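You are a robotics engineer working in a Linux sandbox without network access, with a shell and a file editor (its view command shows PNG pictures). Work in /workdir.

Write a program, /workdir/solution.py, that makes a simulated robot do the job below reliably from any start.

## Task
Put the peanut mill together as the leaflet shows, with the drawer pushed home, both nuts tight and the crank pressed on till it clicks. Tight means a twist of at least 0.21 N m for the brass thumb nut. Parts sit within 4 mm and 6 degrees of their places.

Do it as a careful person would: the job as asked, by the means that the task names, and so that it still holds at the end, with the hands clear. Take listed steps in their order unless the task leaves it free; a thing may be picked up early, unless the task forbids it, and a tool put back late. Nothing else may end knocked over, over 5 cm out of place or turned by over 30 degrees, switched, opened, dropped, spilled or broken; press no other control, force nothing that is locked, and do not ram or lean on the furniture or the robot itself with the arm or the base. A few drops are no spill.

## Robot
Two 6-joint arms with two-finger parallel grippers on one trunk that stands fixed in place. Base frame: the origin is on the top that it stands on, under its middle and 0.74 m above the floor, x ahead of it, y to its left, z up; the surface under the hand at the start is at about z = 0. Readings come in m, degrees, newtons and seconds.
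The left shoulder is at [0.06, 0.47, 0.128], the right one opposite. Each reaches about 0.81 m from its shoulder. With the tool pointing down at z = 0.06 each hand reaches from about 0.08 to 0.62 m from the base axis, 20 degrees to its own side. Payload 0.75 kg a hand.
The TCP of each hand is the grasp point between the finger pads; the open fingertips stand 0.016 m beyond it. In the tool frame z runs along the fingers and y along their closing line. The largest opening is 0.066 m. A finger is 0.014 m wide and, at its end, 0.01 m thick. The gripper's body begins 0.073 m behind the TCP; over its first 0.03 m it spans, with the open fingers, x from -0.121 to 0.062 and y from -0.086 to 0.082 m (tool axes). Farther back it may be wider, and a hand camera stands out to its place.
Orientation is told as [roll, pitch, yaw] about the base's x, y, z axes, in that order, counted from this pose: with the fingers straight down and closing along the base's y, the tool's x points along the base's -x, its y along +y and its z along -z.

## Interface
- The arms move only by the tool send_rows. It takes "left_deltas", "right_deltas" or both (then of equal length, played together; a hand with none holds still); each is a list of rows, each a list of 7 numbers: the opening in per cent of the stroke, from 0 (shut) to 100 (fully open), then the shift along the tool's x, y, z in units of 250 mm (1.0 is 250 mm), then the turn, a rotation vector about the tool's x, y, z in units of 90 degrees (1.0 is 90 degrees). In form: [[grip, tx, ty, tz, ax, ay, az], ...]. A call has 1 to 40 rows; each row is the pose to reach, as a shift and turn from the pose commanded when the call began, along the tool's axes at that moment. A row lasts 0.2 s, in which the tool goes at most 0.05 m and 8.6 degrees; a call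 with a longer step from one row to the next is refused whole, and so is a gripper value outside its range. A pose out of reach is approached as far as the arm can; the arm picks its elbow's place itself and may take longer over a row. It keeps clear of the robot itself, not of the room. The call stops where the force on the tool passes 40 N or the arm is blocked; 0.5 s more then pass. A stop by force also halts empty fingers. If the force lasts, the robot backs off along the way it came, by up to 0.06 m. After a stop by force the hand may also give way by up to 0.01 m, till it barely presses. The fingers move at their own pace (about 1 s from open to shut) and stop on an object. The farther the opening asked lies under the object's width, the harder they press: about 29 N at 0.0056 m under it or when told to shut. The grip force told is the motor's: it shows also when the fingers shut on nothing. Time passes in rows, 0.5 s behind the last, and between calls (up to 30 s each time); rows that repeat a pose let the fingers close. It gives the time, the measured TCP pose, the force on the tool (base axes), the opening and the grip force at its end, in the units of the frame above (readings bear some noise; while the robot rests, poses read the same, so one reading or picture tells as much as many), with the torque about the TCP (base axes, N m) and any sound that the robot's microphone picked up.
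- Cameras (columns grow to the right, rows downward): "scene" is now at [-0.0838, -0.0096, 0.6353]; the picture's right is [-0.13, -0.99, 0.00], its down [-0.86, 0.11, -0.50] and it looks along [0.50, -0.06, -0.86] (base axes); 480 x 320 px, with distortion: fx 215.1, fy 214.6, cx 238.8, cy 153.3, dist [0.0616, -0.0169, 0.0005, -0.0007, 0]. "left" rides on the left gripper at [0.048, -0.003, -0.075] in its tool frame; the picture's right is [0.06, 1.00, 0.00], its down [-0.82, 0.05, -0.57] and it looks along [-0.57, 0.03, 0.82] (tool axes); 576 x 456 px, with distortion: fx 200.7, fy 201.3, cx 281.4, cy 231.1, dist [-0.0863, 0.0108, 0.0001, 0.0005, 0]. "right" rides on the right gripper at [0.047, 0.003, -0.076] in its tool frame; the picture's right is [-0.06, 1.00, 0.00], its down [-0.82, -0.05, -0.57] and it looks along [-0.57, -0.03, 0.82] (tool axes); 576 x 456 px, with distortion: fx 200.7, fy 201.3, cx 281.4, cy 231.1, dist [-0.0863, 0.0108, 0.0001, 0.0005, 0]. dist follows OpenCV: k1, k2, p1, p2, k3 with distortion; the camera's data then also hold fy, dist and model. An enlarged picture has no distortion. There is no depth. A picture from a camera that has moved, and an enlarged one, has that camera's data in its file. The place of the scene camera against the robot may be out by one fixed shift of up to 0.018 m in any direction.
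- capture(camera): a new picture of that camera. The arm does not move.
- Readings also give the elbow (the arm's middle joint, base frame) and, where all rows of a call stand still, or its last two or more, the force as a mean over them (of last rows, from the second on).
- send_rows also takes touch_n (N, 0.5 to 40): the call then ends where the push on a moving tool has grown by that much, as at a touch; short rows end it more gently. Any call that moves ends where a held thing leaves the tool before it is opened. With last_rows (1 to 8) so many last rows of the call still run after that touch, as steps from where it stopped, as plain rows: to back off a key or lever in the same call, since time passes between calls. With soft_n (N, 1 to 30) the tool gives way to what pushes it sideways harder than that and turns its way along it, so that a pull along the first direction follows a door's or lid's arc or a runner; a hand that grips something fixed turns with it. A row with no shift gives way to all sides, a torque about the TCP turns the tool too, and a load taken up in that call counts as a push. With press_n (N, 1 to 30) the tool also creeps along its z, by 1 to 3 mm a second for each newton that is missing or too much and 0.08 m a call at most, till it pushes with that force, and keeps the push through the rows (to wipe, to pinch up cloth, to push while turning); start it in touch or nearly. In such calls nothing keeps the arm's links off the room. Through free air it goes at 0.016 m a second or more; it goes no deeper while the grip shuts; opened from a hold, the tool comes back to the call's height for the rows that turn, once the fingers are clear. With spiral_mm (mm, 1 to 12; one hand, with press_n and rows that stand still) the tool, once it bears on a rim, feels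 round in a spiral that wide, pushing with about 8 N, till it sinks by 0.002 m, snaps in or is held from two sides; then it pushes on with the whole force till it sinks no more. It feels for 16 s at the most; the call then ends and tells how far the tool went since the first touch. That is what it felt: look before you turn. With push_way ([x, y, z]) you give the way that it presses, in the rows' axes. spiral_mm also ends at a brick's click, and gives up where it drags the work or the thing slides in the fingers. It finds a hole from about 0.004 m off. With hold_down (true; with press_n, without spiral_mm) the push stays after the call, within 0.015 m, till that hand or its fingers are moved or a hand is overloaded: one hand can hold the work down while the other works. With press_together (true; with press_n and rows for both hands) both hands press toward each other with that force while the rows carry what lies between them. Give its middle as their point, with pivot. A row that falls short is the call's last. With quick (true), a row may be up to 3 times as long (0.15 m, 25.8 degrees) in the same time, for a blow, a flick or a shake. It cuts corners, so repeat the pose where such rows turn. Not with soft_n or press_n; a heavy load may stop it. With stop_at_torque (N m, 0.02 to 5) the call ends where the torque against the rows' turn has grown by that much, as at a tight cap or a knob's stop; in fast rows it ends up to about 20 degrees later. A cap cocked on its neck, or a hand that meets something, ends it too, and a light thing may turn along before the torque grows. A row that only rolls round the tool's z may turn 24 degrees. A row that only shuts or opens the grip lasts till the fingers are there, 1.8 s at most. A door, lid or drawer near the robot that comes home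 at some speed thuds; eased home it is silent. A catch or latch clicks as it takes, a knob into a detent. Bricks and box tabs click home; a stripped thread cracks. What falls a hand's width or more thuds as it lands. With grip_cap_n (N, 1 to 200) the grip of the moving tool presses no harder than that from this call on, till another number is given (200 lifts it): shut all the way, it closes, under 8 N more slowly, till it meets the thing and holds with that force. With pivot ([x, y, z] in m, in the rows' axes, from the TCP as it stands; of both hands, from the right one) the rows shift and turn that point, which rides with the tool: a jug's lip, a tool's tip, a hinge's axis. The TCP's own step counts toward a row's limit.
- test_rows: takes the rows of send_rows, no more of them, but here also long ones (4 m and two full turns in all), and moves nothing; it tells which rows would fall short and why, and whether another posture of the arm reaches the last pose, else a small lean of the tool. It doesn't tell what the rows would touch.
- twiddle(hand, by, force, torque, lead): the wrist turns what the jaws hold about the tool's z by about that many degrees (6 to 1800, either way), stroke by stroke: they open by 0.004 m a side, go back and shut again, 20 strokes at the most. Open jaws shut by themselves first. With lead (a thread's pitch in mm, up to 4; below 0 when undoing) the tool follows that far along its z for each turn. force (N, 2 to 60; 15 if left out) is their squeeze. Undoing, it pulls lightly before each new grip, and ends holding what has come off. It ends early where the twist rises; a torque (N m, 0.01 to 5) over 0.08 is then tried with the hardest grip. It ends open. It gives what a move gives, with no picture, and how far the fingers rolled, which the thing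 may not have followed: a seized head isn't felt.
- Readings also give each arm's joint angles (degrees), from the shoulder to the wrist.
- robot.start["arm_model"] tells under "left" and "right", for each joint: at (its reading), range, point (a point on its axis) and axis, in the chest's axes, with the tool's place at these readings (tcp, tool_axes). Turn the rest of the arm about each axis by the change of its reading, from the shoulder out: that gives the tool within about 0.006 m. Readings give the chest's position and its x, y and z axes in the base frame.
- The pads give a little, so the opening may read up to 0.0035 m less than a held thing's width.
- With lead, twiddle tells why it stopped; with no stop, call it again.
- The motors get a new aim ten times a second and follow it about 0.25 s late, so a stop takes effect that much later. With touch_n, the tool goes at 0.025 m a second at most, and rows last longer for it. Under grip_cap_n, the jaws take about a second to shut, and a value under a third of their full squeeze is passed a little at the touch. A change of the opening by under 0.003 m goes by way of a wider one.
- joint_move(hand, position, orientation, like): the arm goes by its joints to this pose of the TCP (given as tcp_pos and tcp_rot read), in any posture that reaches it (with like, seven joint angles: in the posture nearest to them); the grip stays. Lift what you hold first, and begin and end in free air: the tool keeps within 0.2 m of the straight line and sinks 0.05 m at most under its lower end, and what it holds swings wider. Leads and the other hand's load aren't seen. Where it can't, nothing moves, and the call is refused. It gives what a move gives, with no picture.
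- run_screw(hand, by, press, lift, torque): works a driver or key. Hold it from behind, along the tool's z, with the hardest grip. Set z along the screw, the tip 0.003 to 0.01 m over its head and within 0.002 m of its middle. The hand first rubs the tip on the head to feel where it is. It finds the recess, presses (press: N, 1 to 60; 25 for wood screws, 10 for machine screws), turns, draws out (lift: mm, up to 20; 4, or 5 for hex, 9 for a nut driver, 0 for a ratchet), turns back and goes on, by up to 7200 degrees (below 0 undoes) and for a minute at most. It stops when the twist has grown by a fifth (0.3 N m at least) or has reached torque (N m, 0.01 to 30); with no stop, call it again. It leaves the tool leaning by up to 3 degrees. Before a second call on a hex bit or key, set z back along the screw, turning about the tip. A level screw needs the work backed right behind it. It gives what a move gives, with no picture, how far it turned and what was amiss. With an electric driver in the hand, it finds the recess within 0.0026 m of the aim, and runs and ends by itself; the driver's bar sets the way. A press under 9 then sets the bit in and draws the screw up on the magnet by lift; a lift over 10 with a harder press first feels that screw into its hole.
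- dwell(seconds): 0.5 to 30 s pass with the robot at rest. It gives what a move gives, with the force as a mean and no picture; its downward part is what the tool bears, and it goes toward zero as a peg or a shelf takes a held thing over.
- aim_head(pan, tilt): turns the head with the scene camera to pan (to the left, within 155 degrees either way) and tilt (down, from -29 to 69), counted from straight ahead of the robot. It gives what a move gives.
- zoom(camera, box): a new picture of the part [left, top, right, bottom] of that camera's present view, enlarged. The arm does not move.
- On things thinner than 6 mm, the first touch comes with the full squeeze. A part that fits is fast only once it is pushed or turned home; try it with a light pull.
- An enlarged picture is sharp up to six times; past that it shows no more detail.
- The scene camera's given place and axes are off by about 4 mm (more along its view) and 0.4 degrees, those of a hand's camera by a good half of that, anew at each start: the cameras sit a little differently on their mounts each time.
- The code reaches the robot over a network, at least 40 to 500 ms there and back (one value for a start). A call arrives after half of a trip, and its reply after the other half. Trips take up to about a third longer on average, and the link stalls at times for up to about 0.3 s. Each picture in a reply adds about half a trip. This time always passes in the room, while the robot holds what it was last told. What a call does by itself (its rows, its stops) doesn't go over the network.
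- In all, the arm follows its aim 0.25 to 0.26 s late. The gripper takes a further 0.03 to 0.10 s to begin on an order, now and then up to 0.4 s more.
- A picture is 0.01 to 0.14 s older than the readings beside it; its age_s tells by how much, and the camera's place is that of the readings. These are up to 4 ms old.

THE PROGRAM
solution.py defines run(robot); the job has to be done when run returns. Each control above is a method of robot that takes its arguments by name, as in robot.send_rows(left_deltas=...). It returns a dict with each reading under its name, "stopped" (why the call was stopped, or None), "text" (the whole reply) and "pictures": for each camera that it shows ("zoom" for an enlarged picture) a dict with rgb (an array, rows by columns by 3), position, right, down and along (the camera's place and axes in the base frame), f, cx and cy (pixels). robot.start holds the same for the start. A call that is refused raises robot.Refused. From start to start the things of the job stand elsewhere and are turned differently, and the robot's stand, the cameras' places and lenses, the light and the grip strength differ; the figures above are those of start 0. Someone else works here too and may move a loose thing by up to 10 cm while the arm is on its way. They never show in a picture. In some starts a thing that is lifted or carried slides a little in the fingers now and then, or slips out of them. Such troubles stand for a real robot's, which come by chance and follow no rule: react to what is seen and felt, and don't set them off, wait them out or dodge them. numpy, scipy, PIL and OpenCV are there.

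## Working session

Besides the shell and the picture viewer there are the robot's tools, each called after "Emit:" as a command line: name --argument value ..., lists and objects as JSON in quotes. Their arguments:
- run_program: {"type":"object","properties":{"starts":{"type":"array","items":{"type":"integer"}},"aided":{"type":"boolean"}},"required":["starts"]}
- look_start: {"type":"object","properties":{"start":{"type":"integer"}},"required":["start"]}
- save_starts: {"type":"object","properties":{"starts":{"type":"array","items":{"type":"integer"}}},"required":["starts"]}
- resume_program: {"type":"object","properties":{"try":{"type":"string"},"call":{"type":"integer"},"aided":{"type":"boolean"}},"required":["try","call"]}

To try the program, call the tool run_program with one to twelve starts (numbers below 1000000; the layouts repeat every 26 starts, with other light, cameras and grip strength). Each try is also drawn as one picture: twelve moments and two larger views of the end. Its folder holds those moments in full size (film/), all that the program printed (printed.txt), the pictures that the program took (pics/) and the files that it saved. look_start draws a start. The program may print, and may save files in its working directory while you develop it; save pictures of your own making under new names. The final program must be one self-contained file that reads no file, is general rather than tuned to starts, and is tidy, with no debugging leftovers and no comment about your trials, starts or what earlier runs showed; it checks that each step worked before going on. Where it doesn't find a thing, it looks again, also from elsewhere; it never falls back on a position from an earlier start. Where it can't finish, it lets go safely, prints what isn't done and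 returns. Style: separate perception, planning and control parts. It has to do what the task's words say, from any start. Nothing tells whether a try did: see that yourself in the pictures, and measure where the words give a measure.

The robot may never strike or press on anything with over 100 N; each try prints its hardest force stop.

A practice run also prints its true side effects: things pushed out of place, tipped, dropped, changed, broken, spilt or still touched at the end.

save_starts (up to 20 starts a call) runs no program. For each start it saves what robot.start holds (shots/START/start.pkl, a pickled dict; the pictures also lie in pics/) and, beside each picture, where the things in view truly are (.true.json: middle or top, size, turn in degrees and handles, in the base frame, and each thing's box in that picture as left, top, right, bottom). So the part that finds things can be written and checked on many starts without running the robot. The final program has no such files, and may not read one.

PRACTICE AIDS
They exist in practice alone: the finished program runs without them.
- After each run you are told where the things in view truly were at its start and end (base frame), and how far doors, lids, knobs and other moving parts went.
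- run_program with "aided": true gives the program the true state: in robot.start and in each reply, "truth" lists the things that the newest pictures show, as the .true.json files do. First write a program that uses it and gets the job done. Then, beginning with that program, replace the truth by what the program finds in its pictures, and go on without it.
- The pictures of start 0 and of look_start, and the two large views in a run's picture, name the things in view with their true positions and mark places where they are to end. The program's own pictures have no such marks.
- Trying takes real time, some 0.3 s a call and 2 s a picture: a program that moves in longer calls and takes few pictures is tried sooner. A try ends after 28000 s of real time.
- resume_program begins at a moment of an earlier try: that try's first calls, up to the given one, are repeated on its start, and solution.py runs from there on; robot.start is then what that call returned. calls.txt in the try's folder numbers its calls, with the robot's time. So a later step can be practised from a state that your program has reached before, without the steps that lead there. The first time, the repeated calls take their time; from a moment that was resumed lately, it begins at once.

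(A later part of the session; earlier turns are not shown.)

```bash
cd /workdir/dev; cat head.py geo.py mat.py solids.py shapes.py
```

```text
"""Put the peanut mill together as its leaflet shows.

Perception fits the outlines of the parts to the pictures and keeps one Kalman filter over the parts,
the cameras and the arms' errors. Planning picks grasps and paths that are in reach and clear of
everything else. Control moves the soft joints with their friction allowed for. The job checks every
step by sight or feel and repeats it where it has not worked.
"""
from contextlib import suppress
from dataclasses import dataclass, replace
from functools import cached_property

import cv2
import numpy as np
from scipy.spatial import ConvexHull
from scipy.spatial.transform import Rotation

HANDS = ("left", "right")


class Trouble(Exception):
    """A step did not work."""
# ----------------------------------------------------------------------------
# Geometry
# ----------------------------------------------------------------------------
MM = 0.001
EX, EY, EZ = np.eye(3)
TOOL_DOWN = np.diag([-1.0, 1.0, -1.0])


def vec(*values):
    return np.array(values, float)


def unit(v):
    return v / (np.linalg.norm(v, axis=-1, keepdims=True) + 1e-12)


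def rot(rotvec):
    return cv2.Rodrigues(np.array(rotvec, float))[0]


def rotvec_of(R):
    sine, cosine = vec(R[2, 1] - R[1, 2], R[0, 2] - R[2, 0], R[1, 0] - R[0, 1]) / 2, (np.trace(R) - 1) / 2
    if cosine < -0.9:
        return Rotation.from_matrix(R).as_rotvec()
    size = np.linalg.norm(sine) + 1e-15
    return sine * np.arctan2(size, cosine) / size


def about(axis, degrees):
    return rot(np.asarray(axis, float) * np.radians(degrees))


def rot_between(a, b):
    """The smallest rotation that takes direction a to direction b."""
    axis = np.cross(a, b)
    return rot(unit(axis) * np.arctan2(np.linalg.norm(axis), a @ b))


def wrap(degrees, period=360.0):
    return (degrees + period / 2) % period - period / 2


class Pose:
    """A rigid frame: rotation matrix R and origin p."""

    def __init__(self, p=(0, 0, 0), R=None):
        self.p = np.array(p, float)
        self.R = np.eye(3) if R is None else np.array(R, float)

    def __mul__(self, other):
        return Pose(self.p + self.R @ other.p, self.R @ other.R)

    def __call__(self, points):
        return np.asarray(points, float) @ self.R.T + self.p

    def inv(self):
        return Pose(-self.R.T @ self.p, self.R.T)

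    def shifted(self, offset):
        return Pose(self.p + offset, self.R)

    def nudged(self, step):
        """Shift by step[:3] and turn about the own origin by step[3:], both in the outer axes."""
        return Pose(self.p + step[:3], rot(step[3:]) @ self.R)

    def minus(self, other):
        """The step by which `other` has to be nudged to become this pose."""
        return np.concatenate([self.p - other.p, rotvec_of(self.R @ other.R.T)])

    @property
    def yaw(self):
        return np.degrees(np.arctan2(self.R[1, 0], self.R[0, 0]))

    @property
    def lean(self):
        return np.degrees(np.arccos(np.clip(self.R[2, 2], -1, 1)))


def apart(a, b):
    """How far two poses are apart (m), a turn counting by its effect at 40 mm."""
    return np.linalg.norm(a.minus(b) * vec(1, 1, 1, 0.04, 0.04, 0.04))


def upright(p, yaw=0.0):
    return Pose(p, about(EZ, yaw))
# ----------------------------------------------------------------------------
# Perception: materials
# ----------------------------------------------------------------------------
TONE_FLOOR = 18.0
UNKNOWN, FINGER, GROUND, IRON, WALNUT, BEECH, BRASS, RED, STEEL, CHROME = range(10)

# The ground is a tray or the table. Shiny and unknown materials have no colour of their own.
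COLOURS = {GROUND: [(185, 180, 160), (160, 120, 75)], IRON: [(55, 55, 56)], WALNUT: [(140, 85, 48)],
           BEECH: [(150, 110, 70)], BRASS: [(170, 130, 35)], RED: [(175, 50, 42)], STEEL: [(150, 150, 146)]}


def contrast_table():
    """For each pair of materials the direction in which the tone changes between them, or zeros."""
    table = np.zeros((10, 10, 3))
    tones = {material: np.log(np.array(colours) + TONE_FLOOR) for material, colours in COLOURS.items()}
    for a in tones:
        for b in tones:
            changes = tones[a] - tones[b]
            if IRON not in (a, b):
                changes -= changes.mean(1, keepdims=True)
            way = unit(unit(changes).sum(0))
            if np.all(changes @ way > 0.25):
                table[a, b] = way
    return table


CONTRAST = contrast_table()


def colour_masks(tones):
    """Where a picture of the table (logarithms of red, green, blue) has the colour of each material.

    The table's wood, which is the warmest of the large areas, tells the colour cast and the brightness.
    """
    warm, yellow, light = tones[..., 0] - tones[..., 1], tones[..., 1] - tones[..., 2], tones.mean(-1)
    low, high = np.percentile(warm + yellow, (60, 90))
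    bare = (warm + yellow >= low) & (warm + yellow <= high)
    warm, yellow = warm + 0.23 - np.median(warm[bare]), yellow + 0.345 - np.median(yellow[bare])
    grey = (np.abs(warm - 0.03) < 0.12) & (np.abs(yellow - 0.07) < 0.14)
    wood = (warm > 0.13) & (warm < 0.5) & (yellow > 0.18) & (yellow < 0.58)
    table, tray = np.median(light[bare]), np.percentile(light, 92)
    masks = np.ones((10, *light.shape), np.float32)
    masks[IRON] = grey & (light < table - 0.12)
    masks[STEEL] = grey & (light > table - 0.3) & ((light < tray - 0.1) | (yellow < 0.08))
    masks[CHROME] = 0.4 * ((warm < 0.45) & (yellow < 0.5) & (light > table - 0.4) & (light < tray - 0.08)) * (1 + 1.5 * grey)
    masks[WALNUT] = masks[BEECH] = wood
    masks[BRASS] = (yellow > 0.5) & (warm < 0.5)
    masks[RED] = (warm > 0.55) & (yellow < 0.3)
    return masks
# ----------------------------------------------------------------------------
# Perception: solids that can be ray-cast and outlined
# ----------------------------------------------------------------------------
class Block:
    """A convex solid given by its corners (mm)."""

    def __init__(self, corners, material, lines=()):
        self.corners = np.array(corners, float) * MM
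        self.material = material
        self.lines = [(self.corners[a], self.corners[b]) for a, b in lines]
        self.planes = np.unique(np.round(ConvexHull(self.corners).equations, 7), axis=0)

    def hit(self, origin, rays):
        """Distance along each ray to the surface (inf for a miss), and the face that is met."""
        slope = rays @ self.planes[:, :3].T
        height = self.planes[:, :3] @ origin + self.planes[:, 3]
        t = -height / np.where(np.abs(slope) < 1e-12, 1e-12, slope)
        entries = np.where(slope < 0, t, -np.inf)
        enter, leave = entries.max(1), np.where(slope >= 0, t, np.inf).min(1)
        return np.where((enter < leave) & (enter > 0), enter, np.inf), entries.argmax(1)

    def outline(self, eye, count):
        """Points on the edges, with their tangents."""
        for a, b in self.lines:
            n = count(np.linalg.norm(b - a))
            yield a + np.outer((np.arange(n) + 0.5) / n, b - a), np.tile(unit(b - a), (n, 1))

    def cloud(self, spacing):
        """Points on the faces of the solid's bounding box."""
        low, high = self.corners.min(0), self.corners.max(0)
        ticks = [np.linspace(a, b, int((b - a) / spacing) + 2) for a, b in zip(low, high)]
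        grid = np.stack(np.meshgrid(*ticks), -1).reshape(-1, 3)
        return grid[np.any((grid == low) | (grid == high), 1)]

    def distance(self, points):
        """A lower bound of each point's distance from the solid, negative inside it."""
        return (points @ self.planes[:, :3].T + self.planes[:, 3]).max(1)


def box(x, y, z, material, tracked=True):
    corners = [(a, b, c) for a in x for b in y for c in z]
    lines = [(i, i | bit) for i in range(8) for bit in (1, 2, 4) if not i & bit]
    return Block(corners, material, lines if tracked else ())


class Lathe:
    """A solid of revolution given by a profile of (radius, height) pairs (mm)."""

    def __init__(self, profile, material, at=(0, 0, 0), axes=None, rims=None, sides=None):
        self.profile = np.array(profile, float) * MM
        self.material = material
        self.frame = Pose(vec(*at) * MM, axes)
        self.rims = range(len(profile)) if rims is None else rims
        self.sides = range(len(profile) - 1) if sides is None else sides

    def hit(self, origin, rays):
        o, d = self.frame.inv()(origin), rays @ self.frame.R
        best, face = np.full(len(d), np.inf), np.zeros(len(d), int)
        dz = np.where(np.abs(d[:, 2]) < 1e-9, 1e-9, d[:, 2])
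        flat, inward, offset = d[:, 0] ** 2 + d[:, 1] ** 2, d[:, :2] @ o[:2], o[:2] @ o[:2]
        for k, ((r0, z0), (r1, z1)) in enumerate(zip(self.profile[:-1], self.profile[1:])):
            if abs(z1 - z0) < 1e-7:
                t = (z0 - o[2]) / dz
                r2 = offset + 2 * t * inward + t * t * flat
                roots = [(t, (r2 >= min(r0, r1) ** 2) & (r2 <= max(r0, r1) ** 2))]
            else:
                slope = (r1 - r0) / (z1 - z0)
                r_eye = r0 + slope * (o[2] - z0)
                a = flat - (slope * dz) ** 2 + 1e-14
                b = inward - r_eye * slope * dz
                disc = b * b - a * (offset - r_eye ** 2)
                roots = []
                for sign in (-1, 1):
                    t = (-b + sign * np.sqrt(np.abs(disc))) / a
                    z = o[2] + t * dz
                    roots.append((t, (disc >= 0) & (z >= min(z0, z1)) & (z <= max(z0, z1))))
            for t, valid in roots:
                nearer = valid & (t > 0) & (t < best)
                best[nearer], face[nearer] = t[nearer], k
        return best, face

    def outline(self, eye, count):
        for r, z in self.profile[list(self.rims)]:
            if r > 1e-4:
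                n = count(2 * np.pi * r)
                angle = (np.arange(n) + 0.5) * 2 * np.pi / n
                c, s = np.cos(angle), np.sin(angle)
                yield self.frame(np.c_[r * c, r * s, np.full(n, z)]), np.c_[-s, c, 0 * s] @ self.frame.R.T
        e = self.frame.inv()(eye)
        for k in self.sides:
            (r0, z0), (r1, z1) = self.profile[k:k + 2]
            if abs(z1 - z0) < 1.5 * MM:
                continue
            cosine = (r0 + (r1 - r0) / (z1 - z0) * (e[2] - z0)) / (np.hypot(*e[:2]) + 1e-9)
            if abs(cosine) < 0.98:
                for sign in (-1, 1):
                    angle = np.arctan2(e[1], e[0]) + sign * np.arccos(cosine)
                    out = vec(np.cos(angle), np.sin(angle), 0)
                    a, b = self.frame(out * r0 + EZ * z0), self.frame(out * r1 + EZ * z1)
                    n = count(np.linalg.norm(b - a))
                    yield a + np.outer((np.arange(n) + 0.5) / n, b - a), np.tile(unit(b - a), (n, 1))

    def cloud(self, spacing):
        circles = []
        for a, b in zip(self.profile[:-1], self.profile[1:]):
            for r, z in np.linspace(a, b, int(np.linalg.norm(b - a) / spacing) + 2):
                angle = np.linspace(0, 2 * np.pi, int(2 * np.pi * r / spacing) + 4, endpoint=False)
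                circles.append(np.c_[r * np.cos(angle), r * np.sin(angle), np.full(len(angle), z)])
        return self.frame(np.concatenate(circles))


class Thing:
    """Solids at a pose."""

    def __init__(self, solids, pose):
        self.solids, self.pose = solids, pose

    def at(self, pose):
        return Thing(self.solids, pose)

    def cloud(self, spacing):
        return self.pose(np.concatenate([solid.cloud(spacing) for solid in self.solids]))

    @cached_property
    def middle(self):
        points = self.cloud(20 * MM)
        return (points.min(0) + points.max(0)) / 2


def cast(eye, rays, things):
    """For each ray the distance to the first surface, that surface's number and its material."""
    depth, surface = np.full(len(rays), np.inf), np.full(len(rays), -1)
    material = np.full(len(rays), GROUND)
    number = 0
    for thing in things:
        origin, local = thing.pose.inv()(eye), rays @ thing.pose.R
        for solid in thing.solids:
            t, face = solid.hit(origin, local)
            nearer = t < depth
            depth[nearer], surface[nearer] = t[nearer], number + face[nearer]
            material[nearer] = solid.material
            number += 100
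    return depth, surface, material
# ----------------------------------------------------------------------------
# Perception: the shapes of the mill's parts (mm)
# ----------------------------------------------------------------------------
# The mill's frame lies on the table under the centre pin; the drawer goes in along +x.
STUD_Y = 82.0
BODY = [box((-89.4, 69.2), (-109.4, 109.4), (2, 13.3), IRON),
        box((-55, 56.9), (-98, 98), (60.8, 73.8), WALNUT),
        Lathe([(34, 74.2), (34, 81.1), (28.8, 81.1), (28.8, 74.2)], IRON),
        Lathe([(4, 74), (4, 123), (2, 125.2), (0, 125.2)], CHROME, rims=(1,), sides=(0,))]
for side in (-1, 1):
    BODY += [box((-54.1, 54.3), (side * 42, side * 96), (13.3, 60.8), WALNUT),
             Lathe([(9.85, 74.2), (9.85, 96), (0, 96)], IRON, (0, side * STUD_Y, 0)),
             Lathe([(4, 96), (4, 108), (3, 110), (0, 110)], CHROME, (0, side * STUD_Y, 0), rims=(1, 2), sides=(0,))]

# A part's frame lies in the middle of its underside; the drawer's lies at the back of its front board.
ALONG_MINUS_X = np.array([[0, 0, -1], [0, 1, 0], [1, 0, 0]])
DRAWER = [box((-7.6, 0), (-47, 47), (0, 45), BEECH),
          box((0, 97), (36.6, 40), (0, 39.7), BEECH), box((0, 97), (-40, -36.6), (0, 39.7), BEECH),
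          box((93.6, 97), (-40, 40), (0, 39.7), BEECH), box((0, 97), (-39, 39), (0, 3), BEECH, tracked=False),
          box((0, 3.4), (-39, 39), (0, 39.7), BEECH, tracked=False),
          Lathe([(4.7, 0), (4.7, 10.7), (9.6, 14.5), (9.6, 23), (8.1, 24.5), (0, 24.5)], BRASS, (-7.6, 0, 26.2),
                ALONG_MINUS_X, rims=(2, 3))]
RING = [Lathe([(28, 0), (28, 22), (19.4, 22), (19.4, 0), (28, 0)], IRON, rims=(0, 1, 2), sides=(0,))]
SPINDLE = [Lathe([(0, 0), (17.3, 0), (17.3, 4), (9, 26), (9, 102), (6, 102), (6, 116.5), (4.5, 118), (0, 118)],
                 CHROME, rims=(1, 4, 6), sides=(2, 3, 5))]
HOPPER = [box((-28, 28), (-95, 95), (0, 4), STEEL),
          Lathe([(23.1, 4), (45, 44.8), (45, 54.8), (42, 54.8), (42, 44.8), (20.2, 4.1), (0, 4.1)], STEEL,
                rims=(2, 3, 5), sides=(0, 1))]
HOPPER += [Lathe([(4.9, 4), (4.9, 4.1), (0, 4.1)], UNKNOWN, (0, side * 82, 0), rims=(1,), sides=())
           for side in (-1, 1)]
COVER = [Lathe([(10, 0), (41, 0), (41, 6), (47, 6), (47, 10), (15, 10), (15, 26), (10, 26), (10, 0)], RED,
               rims=(3, 4, 5, 6, 7), sides=(3, 5))]
NUT = [Lathe([(4.5, 0), (9, 0), (9, 6.3), (13.6, 6.3), (13.6, 18), (4.5, 18), (4.5, 0)], BRASS,
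             rims=(0, 1, 3, 4, 5), sides=(1, 3))]
CRANK = [Lathe([(0, 0), (12.9, 0), (12.9, 19.3), (11.9, 20.3), (0, 20.3)], IRON, rims=(1, 2), sides=(1,)),
         box((-7.4, 7.4), (-77.5, 0), (13.8, 19.5), IRON),
         Lathe([(5.7, 19.5), (7.3, 28.8), (13, 42), (12.7, 49), (10, 53), (0, 54)], WALNUT, (0, -70.2, 0),
               rims=(2, 3, 4), sides=(0, 1, 2))]


@dataclass
class Shape:
    """A part's solids and what a search needs: a round mark on it, and the turn after which it looks the same."""
    solids: list
    mark: list
    mark_at: np.ndarray
    period: int
    stands_at: float = 4 * MM
    falls_to: tuple = ()


COLLAR_MARK = [BODY[2], box((-50, 50), (-50, 50), (60.8, 73.8), WALNUT, tracked=False)]
KNOB_MARK = [Lathe([(0, 18), (8, 18), (9.5, 23), (9.5, 29), (8, 34), (0, 35)], BRASS, rims=(2, 3), sides=())]
SHAPES = {"body": Shape(BODY, COLLAR_MARK, vec(0, 0, 0), 360, 0.0),
          "drawer": Shape(DRAWER, KNOB_MARK, vec(-26 * MM, 0, 0), 360),
          "ring": Shape(RING, RING, vec(0, 0, 0), 0, falls_to=((22, 45),)),
          "spindle": Shape(SPINDLE, SPINDLE, vec(0, 0, 0), 0, falls_to=((92, 10),)),
          "hopper": Shape(HOPPER, HOPPER[1:2], vec(0, 0, 0), 180),
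          "near nut": Shape(NUT, NUT, vec(0, 0, 0), 0, falls_to=((90, 24), (180, 360))),
          "far nut": Shape(NUT, NUT, vec(0, 0, 0), 0, falls_to=((90, 24), (180, 360))),
          "cover": Shape(COVER, COVER, vec(0, 0, 0), 0, falls_to=((25, 45),)),
          "crank": Shape(CRANK, CRANK[:1], vec(0, 0, 0), 360)}


def fingertips(gap):
    """The outlines of a hand's fingers as its own camera sees them, in the tool's frame."""
    corners = [(-1.75, 0.3, 16.8), (7.9, 0.3, 16.8), (-1.75, 3.6, 16.8), (7.9, 3.6, 16.8),
               (-11.1, 2.3, -15), (14.8, 2.3, -15), (-11.1, 15.5, -15), (14.8, 15.5, -15)]
    return [Block([(x, side * (gap / MM / 2 + y), z) for x, y, z in corners], IRON, [(0, 1), (0, 4), (3, 7)])
            for side in (-1, 1)]


def gripper(gap):
    """The room that a hand takes up, in the tool's frame; the two fingers come first."""
    slices = [((-3, 9), (-0.3, 4.6), 17.5), ((-13, 16.5), (1.3, 17), -15), ((-28, 28), (4, 30), -48),
              ((-21, 21), (6, 30), -70)]
    fingers = [Block([(x, side * (gap / MM / 2 + y), z) for xs, ys, z in slices for x in xs for y in ys], FINGER)
               for side in (-1, 1)]
    return fingers + HAND_BODY


PINCH = vec(2.5, 0, 9) * MM
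HAND_BODY = [box((-21, 21), (-86, 86), (-100, -70), FINGER), box((21, 58), (-22, 22), (-105, -66), FINGER),
             box((-45, -21), (-25, 25), (-130, -80), FINGER), box((-121, -45), (-28, 28), (-135, -86), FINGER),
             box((-35, 35), (-35, 35), (-220, -100), FINGER)]

# The robot's fixed parts: the camera's pole at the origin and the foot of an arm under its shoulder.
POLE = [Lathe([(48, 0), (48, 43), (44, 45), (44, 57), (32, 60), (32, 102), (20, 104), (20, 300)], FINGER)]
ARM_FOOT = [Lathe([(115, 0), (115, 15), (70, 20), (70, 85), (55, 90), (55, 170)], FINGER)]

# The rough shapes of a hand and of a foot that the robot itself keeps apart.
HAND_GUARD = [box((-24, 21), (-55, 55), (-110, -36), FINGER)]
FOOT_GUARD = [Lathe([(115, 0), (115, 114), (52, 114), (52, 170)], FINGER)]
```

```bash
cd /workdir/dev; cat edges.py search.py
```

```text
# ----------------------------------------------------------------------------
# Perception: fitting the outlines of known shapes to pictures
# ----------------------------------------------------------------------------
PIXEL_ORIGIN = -0.5
EDGE_STEP = 0.08
EDGE_NOISE = 2.5


class View:
    """A picture with its camera; `pose` takes camera axes (right, down, along) to the working frame."""

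    def __init__(self, picture, camera=None):
        self.rgb = np.asarray(picture["rgb"])[:, :, :3]
        self.camera = camera
        axes = np.c_[picture["right"], picture["down"], picture["along"]]
        self.pose = Pose(picture["position"], Rotation.from_matrix(axes).as_matrix())
        self.f = vec(picture["f"], picture.get("fy", picture["f"]))
        self.centre = vec(picture["cx"], picture["cy"])
        self.dist = np.array(picture.get("dist", np.zeros(5)), float)
        self.size = vec(self.rgb.shape[1], self.rgb.shape[0])
        self._blurred = {}

    def tones(self, sigma):
        """The blurred logarithm of the colours, in which edges do not depend on the light."""
        sigma = round(sigma, 1)
        if sigma not in self._blurred:
            smooth = cv2.GaussianBlur(self.rgb.astype(np.float32), (0, 0), sigma)
            self._blurred[sigma] = np.log(smooth + TONE_FLOOR)
        return self._blurred[sigma]

    @cached_property
    def masks(self):
        return colour_masks(self.tones(1.0))

    def has_colour(self, uv, materials):
        """How well the picture has the materials' colours at these places."""
        column, row = np.moveaxis(np.clip(np.round(uv), 0, self.size - 1).astype(int), -1, 0)
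        return self.masks[materials, row, column]

    def project(self, points):
        c = (np.asarray(points) - self.pose.p) @ self.pose.R
        xy = c[..., :2] / np.maximum(c[..., 2:], 1e-3)
        if self.dist.any():
            k1, k2, p1, p2 = self.dist[:4]
            x, y = xy[..., 0], xy[..., 1]
            r2 = np.minimum(x * x + y * y, 6.0)
            gain = 1 + k1 * r2 + k2 * r2 * r2
            xy = np.stack([x * gain + 2 * p1 * x * y + p2 * (r2 + 2 * x * x),
                           y * gain + p1 * (r2 + 2 * y * y) + 2 * p2 * x * y], -1)
        return xy * self.f + self.centre + PIXEL_ORIGIN

    def rays(self, uv):
        K = np.array([[self.f[0], 0, self.centre[0]], [0, self.f[1], self.centre[1]], [0, 0, 1]])
        points = (np.asarray(uv, float) - PIXEL_ORIGIN).reshape(-1, 1, 2)
        xy = cv2.undistortPoints(points, K, self.dist).reshape(-1, 2)
        return unit(np.c_[xy, np.ones(len(xy))] @ self.pose.R.T)

    def shows(self, points, margin=3):
        uv = self.project(points)
        ahead = (np.asarray(points) - self.pose.p) @ self.pose.R[:, 2] > 0.015
        return ahead & np.all((uv > margin) & (uv < self.size - 1 - margin), -1)

    def sample(self, uv, sigma):
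        shape = uv.shape[:-1]
        flat = uv.reshape(-1, 2).astype(np.float32)
        padded = np.zeros((-(-len(flat) // 1024) * 1024, 2), np.float32)
        padded[:len(flat)] = flat
        values = cv2.remap(self.tones(sigma), padded.reshape(-1, 1024, 2), None, cv2.INTER_LINEAR,
                           borderMode=cv2.BORDER_REPLICATE)
        return values.reshape(-1, 3)[:len(flat)].reshape(*shape, 3)


class Outline:
    """The edges of a thing that a view should show, each with the change of tone expected across it."""

    def __init__(self, view, thing, others=()):
        eye = view.pose.p
        pixel = max(np.linalg.norm(thing.pose.p - eye), 0.06) / view.f[0]
        spacing = np.clip(2.5 * MM / pixel, 2.5, 6.0)
        pieces = [piece for solid in thing.solids for piece in solid.outline(
            thing.pose.inv()(eye), lambda length: int(np.clip(length / (pixel * spacing), 3, 90)))]
        local = np.concatenate([p for p, _ in pieces])
        tangents = np.concatenate([t for _, t in pieces])
        self.index = np.flatnonzero(view.shows(thing.pose(local)))
        local, tangents = local[self.index], tangents[self.index]
        points, along = thing.pose(local), tangents @ thing.pose.R.T
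        sight = points - eye
        distance = np.linalg.norm(sight, axis=1)
        across = np.cross(unit(sight), along)
        broad = np.linalg.norm(across, axis=1) > 0.2
        across = unit(across) * (distance * 1.0 / view.f[0])[:, None]
        things = [thing, *others]
        depth_a, surface_a, material_a = cast(eye, unit(sight + across), things)
        depth_b, surface_b, material_b = cast(eye, unit(sight - across), things)
        near, far = np.minimum(depth_a, depth_b) - distance, np.maximum(depth_a, depth_b) - distance
        keep = (broad & (surface_a != surface_b) & (far > -2.5 * MM) & (np.abs(near) < 20 * MM)
                & (material_a != FINGER) & (material_b != FINGER))
        material_a, material_b = material_a[keep], material_b[keep]
        self.view, self.index = view, self.index[keep]
        self.local, self.tangents = local[keep], tangents[keep]
        self.across = across[keep] @ thing.pose.R
        self.change = CONTRAST[material_a, material_b]
        self.signed = np.linalg.norm(self.change, axis=1) > 0
        self.weight = np.where(material_a == material_b, 0.4, 1.0)

    def __len__(self):
        return len(self.local)

    def in_picture(self, pose):
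        """Pixel places and unit normals of the edge points for the thing at `pose`."""
        uv = self.view.project(pose(self.local))
        along = unit(self.view.project(pose(self.local + 1e-4 * self.tangents)) - uv)
        normal = np.c_[-along[:, 1], along[:, 0]]
        side = self.view.project(pose(self.local + self.across)) - uv
        return uv, normal * np.sign(np.sum(normal * side, 1))[:, None]

    def strength(self, step):
        """How well steps of tone (points, ..., 3) look like these edges."""
        extra = (slice(None),) + (None,) * (step.ndim - 2)
        size = np.linalg.norm(step, axis=-1)
        match = np.sum(step * self.change[extra], -1)
        return np.where(self.signed[extra], np.maximum(match, 0), size)

    def peaks(self, pose, reach, stride):
        """All edges that cross the normals within reach: the offsets (pixels) and strengths, zero between them."""
        uv, normal = self.in_picture(pose)
        sigma = max(0.8, stride)
        offsets = np.arange(-reach - 2 * stride, reach + 2.01 * stride, stride)
        along = np.c_[-normal[:, 1], normal[:, 0]] * 1.5
        places = uv[:, None] + normal[:, None] * offsets[None, :, None]
        levels = np.exp(sum(self.view.sample(places + k * along[:, None], sigma) for k in (-1, 0, 1)) / 3)
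        slope = (levels[:, 2:] - levels[:, :-2]) / (2 * stride) * max(sigma, 1.2) * 2.5
        steep = np.linalg.norm(slope, axis=2)
        left, middle, right = steep[:, :-2], steep[:, 1:-1], steep[:, 2:]
        value = self.strength(slope / levels[:, 1:-1])[:, 1:-1] * (middle >= left) * (middle >= right)
        bend = np.minimum(left - 2 * middle + right, -1e-6)
        return offsets[2:-2] + stride * np.clip(0.5 * (left - right) / bend, -0.5, 0.5), value

    def search(self, pose, reach):
        """The offset along each normal to the likeliest edge within reach, and its strength."""
        offsets, value = self.peaks(pose, reach, max(0.5, reach / 14))
        merit = value / (value + EDGE_STEP) * np.exp(-0.5 * (offsets / (0.8 * reach)) ** 2)
        pick = (np.arange(len(self)), merit.argmax(1))
        return offsets[pick], value[pick]

    def jacobian(self, pose):
        """Change of the points' pixel places along their normals for each of the six nudges of the pose."""
        points, (uv, normal) = pose(self.local), self.in_picture(pose)
        shift = np.stack([np.sum((self.view.project(points + 1e-5 * axis) - uv) * normal, 1) for axis in np.eye(3)], 1)
        return np.c_[shift, np.cross(points - pose.p, shift)] / 1e-5


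class Fit:
    """A fitted pose, the share of its edges that the pictures confirm, and its covariance."""

    def __init__(self, pose, support, count, covariance):
        self.pose, self.support, self.count, self.covariance = pose, support, count, covariance

    @property
    def merit(self):
        return self.support * (self.count >= 40)

    def beats(self, other, margin):
        """Whether this fit is clearly the better one, and not just because it hides most of the thing."""
        return self.support > other.support + margin and self.count > 0.6 * other.count


def certainty(value):
    return value ** 2 / (value ** 2 + EDGE_STEP ** 2)


def fit_pose(view, thing, prior, others, reaches, start=None):
    """Refine a thing's pose against the view; `prior` is the 6 x 6 covariance about thing.pose."""
    pose = thing.pose if start is None else start
    stiffness = np.linalg.inv(prior)
    for reach in reaches:
        outline = Outline(view, thing.at(pose), others)
        if len(outline) < 3:
            return Fit(pose, 0.0, 0, prior)
        offsets, value = outline.search(pose, reach)
        J, weights = outline.jacobian(pose), outline.weight * certainty(value)
        step, drift = np.zeros(6), pose.minus(thing.pose)
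        damping = stiffness * max(0, (reach / 3) ** 2 - 1)
        for scale in (1.0, 0.6, 0.4, 0.3, 0.25, 0.25):
            width = max(reach * scale, 0.6)
            w = weights / (1 + ((offsets - J @ step) / width) ** 2) ** 2 / EDGE_NOISE ** 2
            information = (J.T * w) @ J + stiffness
            step = np.linalg.solve(information + damping, J.T @ (w * offsets) - stiffness @ drift)
        pose = pose.nudged(step)
    support = np.sum(weights * (np.abs(offsets - J @ step) < 1.3)) / np.sum(outline.weight)
    return Fit(pose, support, len(outline), np.linalg.inv(information))


def spread(shift, lean, spin):
    """A pose covariance from deviations in mm (one or three) and degrees (about level axes and z)."""
    return np.diag(np.r_[np.ones(3) * shift * MM, np.radians([lean, lean, spin])] ** 2)


def edge_scores(outline, pose, steps, blur, limit=160):
    """How well the picture shows the outline for each of the nudges `steps` of `pose`."""
    view = outline.view
    some = np.unique(np.linspace(0, len(outline) - 1, limit).astype(int))
    turns = Rotation.from_rotvec(steps[:, 3:]).as_matrix()
    origins = pose.p + steps[:, :3]
    arms, across = outline.local[some] @ pose.R.T, outline.across[some] @ pose.R.T
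    points = np.einsum("kij,nj->nki", turns, arms) + origins
    uv = view.project(points)
    normal = unit(view.project(points + np.einsum("kij,nj->nki", turns, across)) - uv) * blur * 1.3
    step = view.sample(uv + normal, blur) - view.sample(uv - normal, blur)
    size = np.where(outline.signed[some, None], np.maximum(np.einsum("nkc,nc->nk", step, outline.change[some]), 0),
                    0.7 * np.linalg.norm(step, axis=2))
    return outline.weight[some] @ (size / (size + 2 * EDGE_STEP)) / outline.weight[some].sum()


def narrow_down(score, J, prior, pixels, middle):
    """The nudges that score best: drawn widely at first, then ever closer to the best ones so far."""
    random = np.random.default_rng(0)
    metric, stiffness = J.T @ J / len(J), np.linalg.inv(prior)
    best, count = np.zeros((1, 6)), 1500
    while pixels > 1.0 or len(best) == 1:
        root = np.linalg.cholesky(np.linalg.inv(metric * 4 / pixels ** 2 + stiffness / 1.5))
        steps = np.r_[best, np.resize(best, (count, 6)) + random.standard_normal((count, 6)) @ root.T]
        scores = score(steps, pixels) - 0.002 * np.sum((steps - middle) @ stiffness * (steps - middle), 1)
        best, count, pixels = steps[np.argsort(-scores)[:40]], 800, 0.65 * pixels
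    return best


def better_alignment(view, thing, prior, others, pose, reach=12, stride=0.5):
    """The pose near by at which the most points of the outline lie on some edge."""
    outline = Outline(view, thing.at(pose), others)
    if len(outline) < 8:
        return pose
    merit = (certainty(outline.peaks(pose, reach, stride)[1]) * outline.weight[:, None]).astype(np.float32)
    some = np.unique(np.linspace(0, len(outline) - 1, 400).astype(int))
    merit, J = np.pad(merit[some], ((0, 0), (8, 8))), outline.jacobian(pose)[some]

    def score(steps, pixels):
        width = max(0.9, pixels / 5) / stride
        soft = np.max([np.roll(merit, k, 1) * np.exp(-0.5 * (k / width) ** 2) for k in range(-7, 8)], 0)
        column = np.clip(np.round((J @ steps.T + reach) / stride).astype(int) + 8, 0, merit.shape[1] - 1)
        return np.take_along_axis(soft, column, 1).sum(0) / outline.weight[some].sum()

    return pose.nudged(narrow_down(score, J, prior, 7.0, thing.pose.minus(pose))[0])


def hunt_pose(view, thing, prior, others):
    """Like fit_pose, for a pose that may be far out."""
    outline, start = Outline(view, thing, others), thing.pose
    if len(outline) < 8:
        return Fit(start, 0.0, 0, prior)
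    J = outline.jacobian(start)
    pixels = np.sqrt(np.trace(J.T @ J @ prior) / len(J))
    starts = [start]
    if pixels > 4:
        steps = narrow_down(lambda steps, width: edge_scores(outline, start, steps, float(np.clip(width / 6, 1.5, 9))),
                            J, prior, 4 * pixels, 0.0)
        starts.append(fit_pose(view, thing, prior, others, (7, 4), start.nudged(steps[0])).pose)
    starts += [better_alignment(view, thing, prior, others, pose) for pose in starts]
    fits = [fit_pose(view, thing, prior, others, (4, 2), pose) for pose in starts]
    return fit_pose(view, thing, prior, others, (2, 2), max(fits, key=lambda fit: fit.support).pose)
# ----------------------------------------------------------------------------
# Perception: searching the table for a part
# ----------------------------------------------------------------------------
GRID, TILE = 3 * MM, 30
ON_THE_TABLE, ASKEW, HANGING = spread((5, 5, 7), 0.5, 5), spread(7, 12, 8), spread((1.2, 1.2, 5), 2.5, 4)


def best_first(rated_things):
    return sorted(rated_things, key=lambda pair: -pair[0])


def level_steps(ticks):
    grid = np.stack(np.meshgrid(ticks, ticks, indexing="ij"), -1).reshape(-1, 2)
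    return np.pad(grid, ((0, 0), (0, 4)))


def visible_surface(view, thing, others=(), side=12):
    """Points of the thing that the view shows, and their materials."""
    uv = view.project(thing.cloud(15 * MM))
    ticks = [np.linspace(a, b, side + 2)[1:-1] for a, b in zip(uv.min(0), uv.max(0))]
    rays = view.rays(np.stack(np.meshgrid(*ticks), -1).reshape(-1, 2))
    depth, _, material = cast(view.pose.p, rays, [thing])
    seen = depth < cast(view.pose.p, rays, others)[0]
    return view.pose.p + rays[seen] * depth[seen, None], material[seen]


def likeness(view, thing, steps, blur):
    """How well the picture has the colours and the edges of the thing, for each of its level shifts."""
    points, materials = visible_surface(view, thing)
    scores = np.zeros(len(steps))
    if len(points) >= 8:
        colour = view.has_colour(view.project(points + steps[:, None, :3]), materials).mean(1)
        likely = colour > 0.25
        outline = Outline(view, thing) if likely.any() else ()
        if len(outline) >= 6:
            scores[likely] = colour[likely] * edge_scores(outline, thing.pose, steps[likely], blur, limit=70)
    return scores


def likely_places(view, thing, area, count):
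    """The best scores and places of the thing as it is shifted from the origin all over the area (two corners)."""
    low, high = area
    tiles = np.ceil((high - low) / (GRID * TILE)).astype(int)
    steps = level_steps((np.arange(TILE) - (TILE - 1) / 2) * GRID)
    scores = np.zeros(tiles * TILE, np.float32)
    for i, j in np.ndindex(*tiles):
        middle = np.r_[low + (vec(i, j) + 0.5) * GRID * TILE, 0]
        tile = likeness(view, thing.at(thing.pose.shifted(middle)), steps, 1.5)
        scores[i * TILE:(i + 1) * TILE, j * TILE:(j + 1) * TILE] = tile.reshape(TILE, TILE)
    peaks = np.argwhere((scores == cv2.dilate(scores, np.ones((7, 7)))) & (scores > 0.03))
    return best_first((scores[tuple(peak)], thing.at(thing.pose.shifted(np.r_[low + (peak + 0.5) * GRID, 0])))
                      for peak in peaks if np.all(low + peak * GRID < high))[:count]


def best_turn(view, shape, spot, least_yaw):
    """The part's likeliest pose within half a turn, with its round mark at the spot."""
    steps, best = level_steps(np.arange(-2, 3) * 2.5 * MM), (-1.0, None)
    for yaw in least_yaw + np.arange(0, 180, 7.5):
        pose = upright(spot, yaw) * Pose(-shape.mark_at)
        scores = likeness(view, Thing(shape.solids, pose), steps, 2.0)
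        if scores.max() > best[0]:
            best = scores.max(), pose.nudged(steps[scores.argmax()])
    return best[1]


def colour_match(view, thing, others):
    points, materials = visible_surface(view, thing, others, side=26)
    return float(view.has_colour(view.project(points), materials).mean()) if len(points) else 0.0


def is_covered(thing, others):
    """Whether one of the others rises above the thing's origin or above its middle."""
    around = unit(level_steps(vec(-8, 0, 8) * MM)[:, :3] - EZ)
    return any(np.any(cast(point + EZ, around, others)[0] < 1) for point in (thing.pose.p, thing.middle))


def rated(view, thing, fit, others):
    return fit.support * colour_match(view, thing.at(fit.pose), others), thing.at(fit.pose)


def standing_candidates(view, shape, area, others):
    """Rough merits and places of a part that stands upright within the area, the best first."""
    poses = []
    for _, mark in likely_places(view, Thing(shape.mark, Pose(shape.stands_at * EZ)), area, 4 if shape.period else 8):
        poses += [best_turn(view, shape, mark.pose.p, yaw - 90) for yaw in range(0, shape.period, 180)] or [mark.pose]
    return best_first(rated(view, thing, fit_pose(view, thing, ON_THE_TABLE, others, (5, 3, 2)), others)
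                      for thing in (Thing(shape.solids, pose) for pose in poses))


def search_standing(view, shape, area, others):
    """Merits and places of a part that stands upright within the area, the best first."""
    return best_first(rated(view, thing, hunt_pose(view, thing, ON_THE_TABLE, others), others)
                      for merit, thing in standing_candidates(view, shape, area, others)[:3] if merit > 0.2)


def resting(solids, R):
    """The solids in that attitude, with their middle over the origin and their lowest point at its height."""
    thing = Thing(solids, Pose(R=R))
    return thing.at(Pose(-np.r_[thing.middle[:2], thing.cloud(5 * MM)[:, 2].min()], R))


def fallen_candidates(view, shape, area, others):
    """Rough merits and places of a part that stands, leans or lies within the area."""
    lying = []
    for tilt, step in shape.falls_to:
        for yaw in range(0, 360, step):
            pose = resting(shape.solids, about(EZ, yaw) @ about(EY, tilt)).pose.shifted(shape.stands_at * EZ)
            lying += likely_places(view, Thing(shape.solids, pose), area, 4)
    return standing_candidates(view, shape, area, others) + [
        (rated(view, thing, fit_pose(view, thing, ASKEW, others, (5, 3, 2)), others)[0], thing)
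        for _, thing in best_first(lying)[:50]]


def hunt_in_fingers(view, thing, pinch, others):
    """The best fit of a held thing that may have slid far, and swung about the closing line (y of `pinch`)."""
    ticks, rough = np.arange(-3, 4) * 2 * MM, []
    steps = np.pad([a * pinch.R[:, 0] + b * pinch.R[:, 2] for a in ticks for b in ticks], ((0, 0), (0, 3)))
    for swing in range(-42, 43, 7):
        for drop in vec(-10, 0, 10, 20, 30) * MM:
            pose = pinch * Pose(R=about(EY, swing)) * pinch.inv() * thing.pose * Pose(-drop * EZ)
            outline = Outline(view, thing.at(pose), others)
            if len(outline) >= 40:
                scores = edge_scores(outline, pose, steps, 2.0)
                rough.append((scores.max(), thing.at(pose.nudged(steps[scores.argmax()]))))
    return max((hunt_pose(view, guess, spread(3, 4, 4), others) for _, guess in best_first(rough)[:6]),
               key=lambda fit: fit.merit, default=None)
```

```bash
cd /workdir/dev; cat belief.py sight.py kin.py
```

```text
# ----------------------------------------------------------------------------
# Perception: what is known of the parts, the cameras and the arms
# ----------------------------------------------------------------------------
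JOINT_OFFSETS = np.radians([0.7, 0.7, 0.8, 2.0, 1.5, 4.0])
JOINT_PLAY = np.radians(0.2)
MODEL_ERROR = spread(0.15, 0.12, 0.12)


class Belief:
    """A Kalman filter in which every entry has six numbers.

    Parts and cameras are nudges of a pose in their parent's frame (the base, a hand or the mill).
    Each arm has the lasting offsets of its joints, and their play, which changes as they move.
    """

    def __init__(self, chains, angles):
        self.chains, self.angles = chains, dict(angles)
        self.slots, self.nominal, self.parent = {}, {}, {}
        self.x, self.P = np.zeros(0), np.zeros((0, 0))
        for hand in HANDS:
            self._restart(hand + " offsets", np.diag(JOINT_OFFSETS ** 2))
            self._restart(hand + " play", np.eye(6) * JOINT_PLAY ** 2)

    def _restart(self, name, covariance):
        if name not in self.slots:
            self.slots[name] = slice(len(self.x), len(self.x) + 6)
            self.x, self.P = np.pad(self.x, (0, 6)), np.pad(self.P, (0, 6))
        slot = self.slots[name]
        self.x[slot] = self.P[slot, :] = self.P[:, slot] = 0
        self.P[slot, slot] = covariance

    def put(self, name, pose, covariance, parent=None):
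        """Know a thing anew; its pose and covariance are given in the base frame."""
        frame = Pose() if parent is None else self.pose(parent)
        turn = np.kron(np.eye(2), frame.R.T)
        self.nominal[name], self.parent[name] = frame.inv() * pose, parent
        self._restart(name, turn @ covariance @ turn.T)

    def loosen(self, name, covariance):
        """Allow for a thing having moved in its parent's frame."""
        parent = self.parent[name]
        turn = np.eye(6) if parent is None else np.kron(np.eye(2), self.pose(parent).R.T)
        self.P[self.slots[name], self.slots[name]] += turn @ covariance @ turn.T

    def forget(self, name):
        self.nominal.pop(name, None)
        self.parent.pop(name, None)

    def swap(self, a, b):
        for table in (self.slots, self.nominal, self.parent):
            table[a], table[b] = table[b], table[a]

    def knows(self, name):
        return name in self.nominal

    def read_joints(self, hand, angles):
        kept = np.exp(-np.abs(angles - self.angles[hand]) / 0.15)
        slot = self.slots[hand + " play"]
        self.x[slot] *= kept
        self.P[slot, :] *= kept[:, None]
        self.P[:, slot] *= kept
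        self.P[slot, slot] += np.diag(1 - kept ** 2) * JOINT_PLAY ** 2
        self.angles[hand] = angles

    def joint_error(self, hand, x=None):
        x = self.x if x is None else x
        return x[self.slots[hand + " offsets"]] + x[self.slots[hand + " play"]]

    def pose(self, name, x=None):
        x = self.x if x is None else x
        if name in HANDS:
            return self.chains[name].forward(self.angles[name] + self.joint_error(name, x))
        local = self.nominal[name].nudged(x[self.slots[name]])
        return local if self.parent[name] is None else self.pose(self.parent[name], x) * local

    def _entries(self, name):
        if name in HANDS:
            return {name + " offsets", name + " play"}
        return set() if name is None else {name} | self._entries(self.parent[name])

    def sensitivity(self, name, observer):
        """How the thing seems to be nudged, seen from the observer, for a change of each number."""
        pose, place = self.pose(name), self.pose(observer)
        H = np.zeros((6, len(self.x)))
        for entry in self._entries(name) ^ self._entries(observer):
            for k in range(self.slots[entry].start, self.slots[entry].stop):
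                x = self.x.copy()
                x[k] += 1e-5
                H[:, k] = (place * self.pose(observer, x).inv() * self.pose(name, x)).minus(pose) / 1e-5
        return H

    def doubt(self, name, observer):
        """The covariance of the thing's pose as seen from the observer."""
        H = self.sensitivity(name, observer)
        return H @ self.P @ H.T + MODEL_ERROR

    def absorb(self, name, observer, fit):
        """Take in a fit that was made with doubt(name, observer) as its prior."""
        H = self.sensitivity(name, observer)
        prior = H @ self.P @ H.T + MODEL_ERROR
        gain = self.P @ H.T @ np.linalg.inv(prior)
        self.x = self.x + gain @ fit.pose.minus(self.pose(name))
        self.P = self.P - gain @ (prior - fit.covariance) @ gain.T
        self.P = (self.P + self.P.T) / 2
# ----------------------------------------------------------------------------
# Perception: taking pictures and measuring the parts in them
# ----------------------------------------------------------------------------
SURE, LIKELY, POSSIBLE = 0.68, 0.5, 0.42
NUDGED, SLIPPED, ROCKED = spread((8, 8, 0.5), 0.1, 8), spread(4, 5, 5), spread(0.7, 1, 1)
FINEST_PIXEL = 0.3 * MM
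SEARCH_ORDER = {"body": "left", "cover": "right", "ring": "right", "crank": "right", "hopper": "right",
                "drawer": "left", "near nut": "left", "far nut": "left", "spindle": "right"}
TABLE_HALVES = {"left": (vec(-0.04, -0.06), vec(0.35, 0.42)), "right": (vec(-0.04, -0.42), vec(0.35, 0.06))}


def own_half_first(name):
    return sorted(HANDS, key=lambda half: half != SEARCH_ORDER[name])


class Sight:
    def __init__(self, link):
        self.link, self.belief = link, link.belief
        self.lenses = {camera: View(picture) for camera, picture in link.robot.start["pictures"].items()}
        self.belief.put("scene camera", self.lenses["scene"].pose, spread(9, 0.45, 0.45))
        for hand in HANDS:
            self.belief.put(hand + " camera", self.lenses[hand].pose, spread(2.3, 0.25, 0.25), hand)

    def thing(self, name):
        solids = gripper(self.link.gap(name)) if name in HANDS else SHAPES[name].solids
        return Thing(solids, self.belief.pose(name))

    def things(self, *without):
        names = [name for name in SHAPES if self.belief.knows(name)] + list(HANDS)
        return [self.thing(name) for name in names if name not in without]

    def picture(self, camera, points, margin=0.0):
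        """An enlarged picture that shows the points, with that margin (m) around them."""
        lens = self.lenses[camera]
        lens.pose = self.belief.pose(camera + " camera")
        around = np.concatenate([points + margin * way for way in (*np.eye(3), *-np.eye(3))])
        uv = np.clip(lens.project(around), 0, lens.size)
        low, high = uv.min(0), uv.max(0)
        finest = lens.f[0] * FINEST_PIXEL / np.linalg.norm(points.mean(0) - lens.pose.p)
        half = lens.size / 2 * np.clip(max(*(high - low) / lens.size, finest), 1 / 6, 0.95)
        middle = np.clip((low + high) / 2, half, lens.size - half)
        reply = self.link.call("zoom", camera=camera, box=[float(v) for v in (*(middle - half), *(middle + half))])
        view = View(reply["pictures"]["zoom"], camera + " camera")
        if camera in HANDS:
            tool = view.pose * self.belief.nominal[view.camera].inv()
            angles = self.link.chains[camera].inverse(tool, self.belief.angles[camera])
            if angles is not None:
                self.belief.read_joints(camera, angles)
        view.pose = self.belief.pose(view.camera)
        return view

    def measure(self, view, name, slack=None, least=POSSIBLE):
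        """Fit a thing in the view and take that in. If it is not where it should be, allow it `slack`.

        A hand stands for its own fingers. Returns whether the thing was seen.
        """
        view.pose = self.belief.pose(view.camera)
        thing = Thing(fingertips(self.link.gap(name)), self.belief.pose(name)) if name in HANDS else self.thing(name)
        others, prior = self.things(name), self.belief.doubt(name, view.camera)
        fit, moved = hunt_pose(view, thing, prior, others), False
        if fit.support < SURE and slack is not None:
            wide = hunt_pose(view, thing, prior + slack, others)
            if wide.beats(fit, 0.08):
                fit, moved = wide, True
            holder = self.belief.parent[name]
            if fit.support < SURE and view.camera == f"{holder} camera":
                far = hunt_in_fingers(view, thing, self.belief.pose(holder) * Pose(PINCH), others)
                if far and far.merit > SURE and far.beats(fit, 0.15):
                    self.belief.put(name, far.pose, spread(2, 3, 3), holder)
                    return self.measure(view, name)
        if fit.support < least or fit.count < 20:
            return False
        if moved:
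            self.belief.loosen(name, slack)
        self.belief.absorb(name, view.camera, fit)
        return True

    def survey(self, camera, area):
        low, high = area
        corners = [(x, y, z) for x in (low[0], high[0]) for y in (low[1], high[1]) for z in (0, 0.06)]
        return self.picture(camera, np.array(corners))

    def take_stock(self, camera, names, halves=HANDS):
        """Confirm the things at their places or search those halves of the table. Returns the ones not found."""
        views = {half: self.survey(camera, TABLE_HALVES[half]) for half in halves}
        missing = [name for name in names if not (self.belief.knows(name) and any(
            self.measure(view, name, least=SURE - 0.1) for view in views.values()))]
        for name in missing:
            if name != "body":
                self.belief.forget(name)
        return [name for name in missing if not any(
            self.find(views[half], name, TABLE_HALVES[half])
            for half in own_half_first(name) if half in halves)]

    def find(self, view, name, area):
        """Search the area of the table for a part and take in where it stands. Returns whether it was found."""
        view.pose = self.belief.pose(view.camera)
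        shape, standing_around = SHAPES[name], self.things(name, *HANDS) + [Thing(POLE, Pose())]
        for merit, thing in search_standing(view, shape, area, self.things(name)):
            if merit > LIKELY and not is_covered(thing, standing_around):
                standing = upright(np.r_[thing.pose.p[:2], shape.stands_at], thing.pose.yaw)
                self.belief.put(name, standing, spread((15, 15, 0.5 if name == "body" else 2), 0.15, 5))
                self.measure(view, name)
                return True
        return False

    def suspects(self, name, half):
        """The ways in which a fallen part may lie on that half of the table, grouped by spot, the best first."""
        area, standing_around = TABLE_HALVES[half], self.things(name, *HANDS) + [Thing(POLE, Pose())]
        candidates = fallen_candidates(self.survey("scene", area), SHAPES[name], area, self.things(name))
        groups = []
        for _, thing in best_first(candidates):
            near = [group for group in groups if np.linalg.norm((group[0].middle - thing.middle)[:2]) < 30 * MM]
            if near:
                near[0].append(thing)
            else:
                groups.append([thing])
        return [group[:16] for group in groups if not is_covered(group[0], standing_around)]

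    def tell_apart(self, camera, name, suspects, parent=None):
        """Look closely and take in the best of the suspects, if it is the part. Upright ones are preferred.

        The suspects lie loose on the table or, with the body as their parent, hang on the mill.
        """
        view = self.picture(camera, np.concatenate([thing.cloud(0.02) for thing in suspects]), 15 * MM)
        fits = [hunt_pose(view, thing, HANGING if parent else ASKEW, self.things(name)) for thing in suspects]
        best = max(fits, key=lambda fit: fit.merit + 0.04 * (fit.pose.lean < 10))
        if best.merit > (SURE + 0.07 if parent or name == "spindle" else LIKELY + 0.05):
            self.belief.put(name, best.pose, spread(5, 4, 4), parent)
            return self.measure(view, name)
        return False
# ----------------------------------------------------------------------------
# Planning: arm kinematics
# ----------------------------------------------------------------------------
class Chain:
    """Forward and inverse kinematics of one arm, in the base frame, with six joint angles in radians."""

    MOVING = [0, 1, 3, 4, 5, 6]

    def __init__(self, start, hand):
        model = start["arm_model"][hand]
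        chest = Pose(start["chest position"], Rotation.from_matrix(np.array(start["chest axes"]).T).as_matrix())
        self.rest = np.radians(model["at"])[self.MOVING]
        self.limits = np.radians(model["range"])[self.MOVING]
        self.points = chest(np.array(model["point"])[self.MOVING])
        self.axes = unit(np.array(model["axis"])[self.MOVING] @ chest.R.T)
        self.tool = chest * Pose(model["tcp"], Rotation.from_matrix(np.array(model["tool_axes"]).T).as_matrix())
        self.shoulder = self.points[1]

    def links(self, q):
        """The tool's pose and each joint's point and axis."""
        R, p = np.eye(3), np.zeros(3)
        points, axes = np.zeros((6, 3)), np.zeros((6, 3))
        for j, angle in enumerate(q - self.rest):
            points[j], axes[j] = R @ self.points[j] + p, R @ self.axes[j]
            R = R @ rot(angle * self.axes[j])
            p = points[j] - R @ self.points[j]
        return Pose(p, R) * self.tool, points, axes

    def forward(self, q):
        return self.links(q)[0]

    def natural(self, pose):
        """The joint angles that give the pose with the elbow up and the forearm not rolled over, or None."""
        wrist = pose.p - 0.2 * pose.R[:, 2] - self.shoulder
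        q = np.radians([0, 0, 90, 0, 70, 0])
        q[0] = np.arctan2(wrist[1], wrist[0]) * np.sign(self.axes[0, 2])
        tool, _, axes = self.links(q)
        q[5] = rotvec_of(rot_between(pose.R[:, 2], tool.R[:, 2]) @ pose.R @ tool.R.T) @ axes[5]
        return self.inverse(pose, q)

    def inverse(self, pose, q):
        """The joint angles nearest to q that give the pose, or None."""
        scale = vec(1, 1, 1, 0.2, 0.2, 0.2)
        low, high = np.minimum(self.limits[:, 0] + 0.02, q - 0.005), np.maximum(self.limits[:, 1] - 0.02, q + 0.005)
        for _ in range(40):
            tool, points, axes = self.links(q)
            error = pose.minus(tool) * scale
            if np.linalg.norm(error) < 1e-6:
                return q if np.all((q > low) & (q < high)) else None
            J = (np.hstack([np.cross(axes, tool.p - points), axes]) * scale).T
            step = np.linalg.solve(J.T @ J + 1e-6 * np.eye(6), J.T @ error)
            q = q + step * min(1.0, 0.4 / np.abs(step).max())
        return None


def read_pose(readings, hand):
    turn = Rotation.from_euler("xyz", readings[hand + "_tcp_rot"], degrees=True).as_matrix()
    return Pose(readings[hand + "_tcp_pos"], turn @ TOOL_DOWN)
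```

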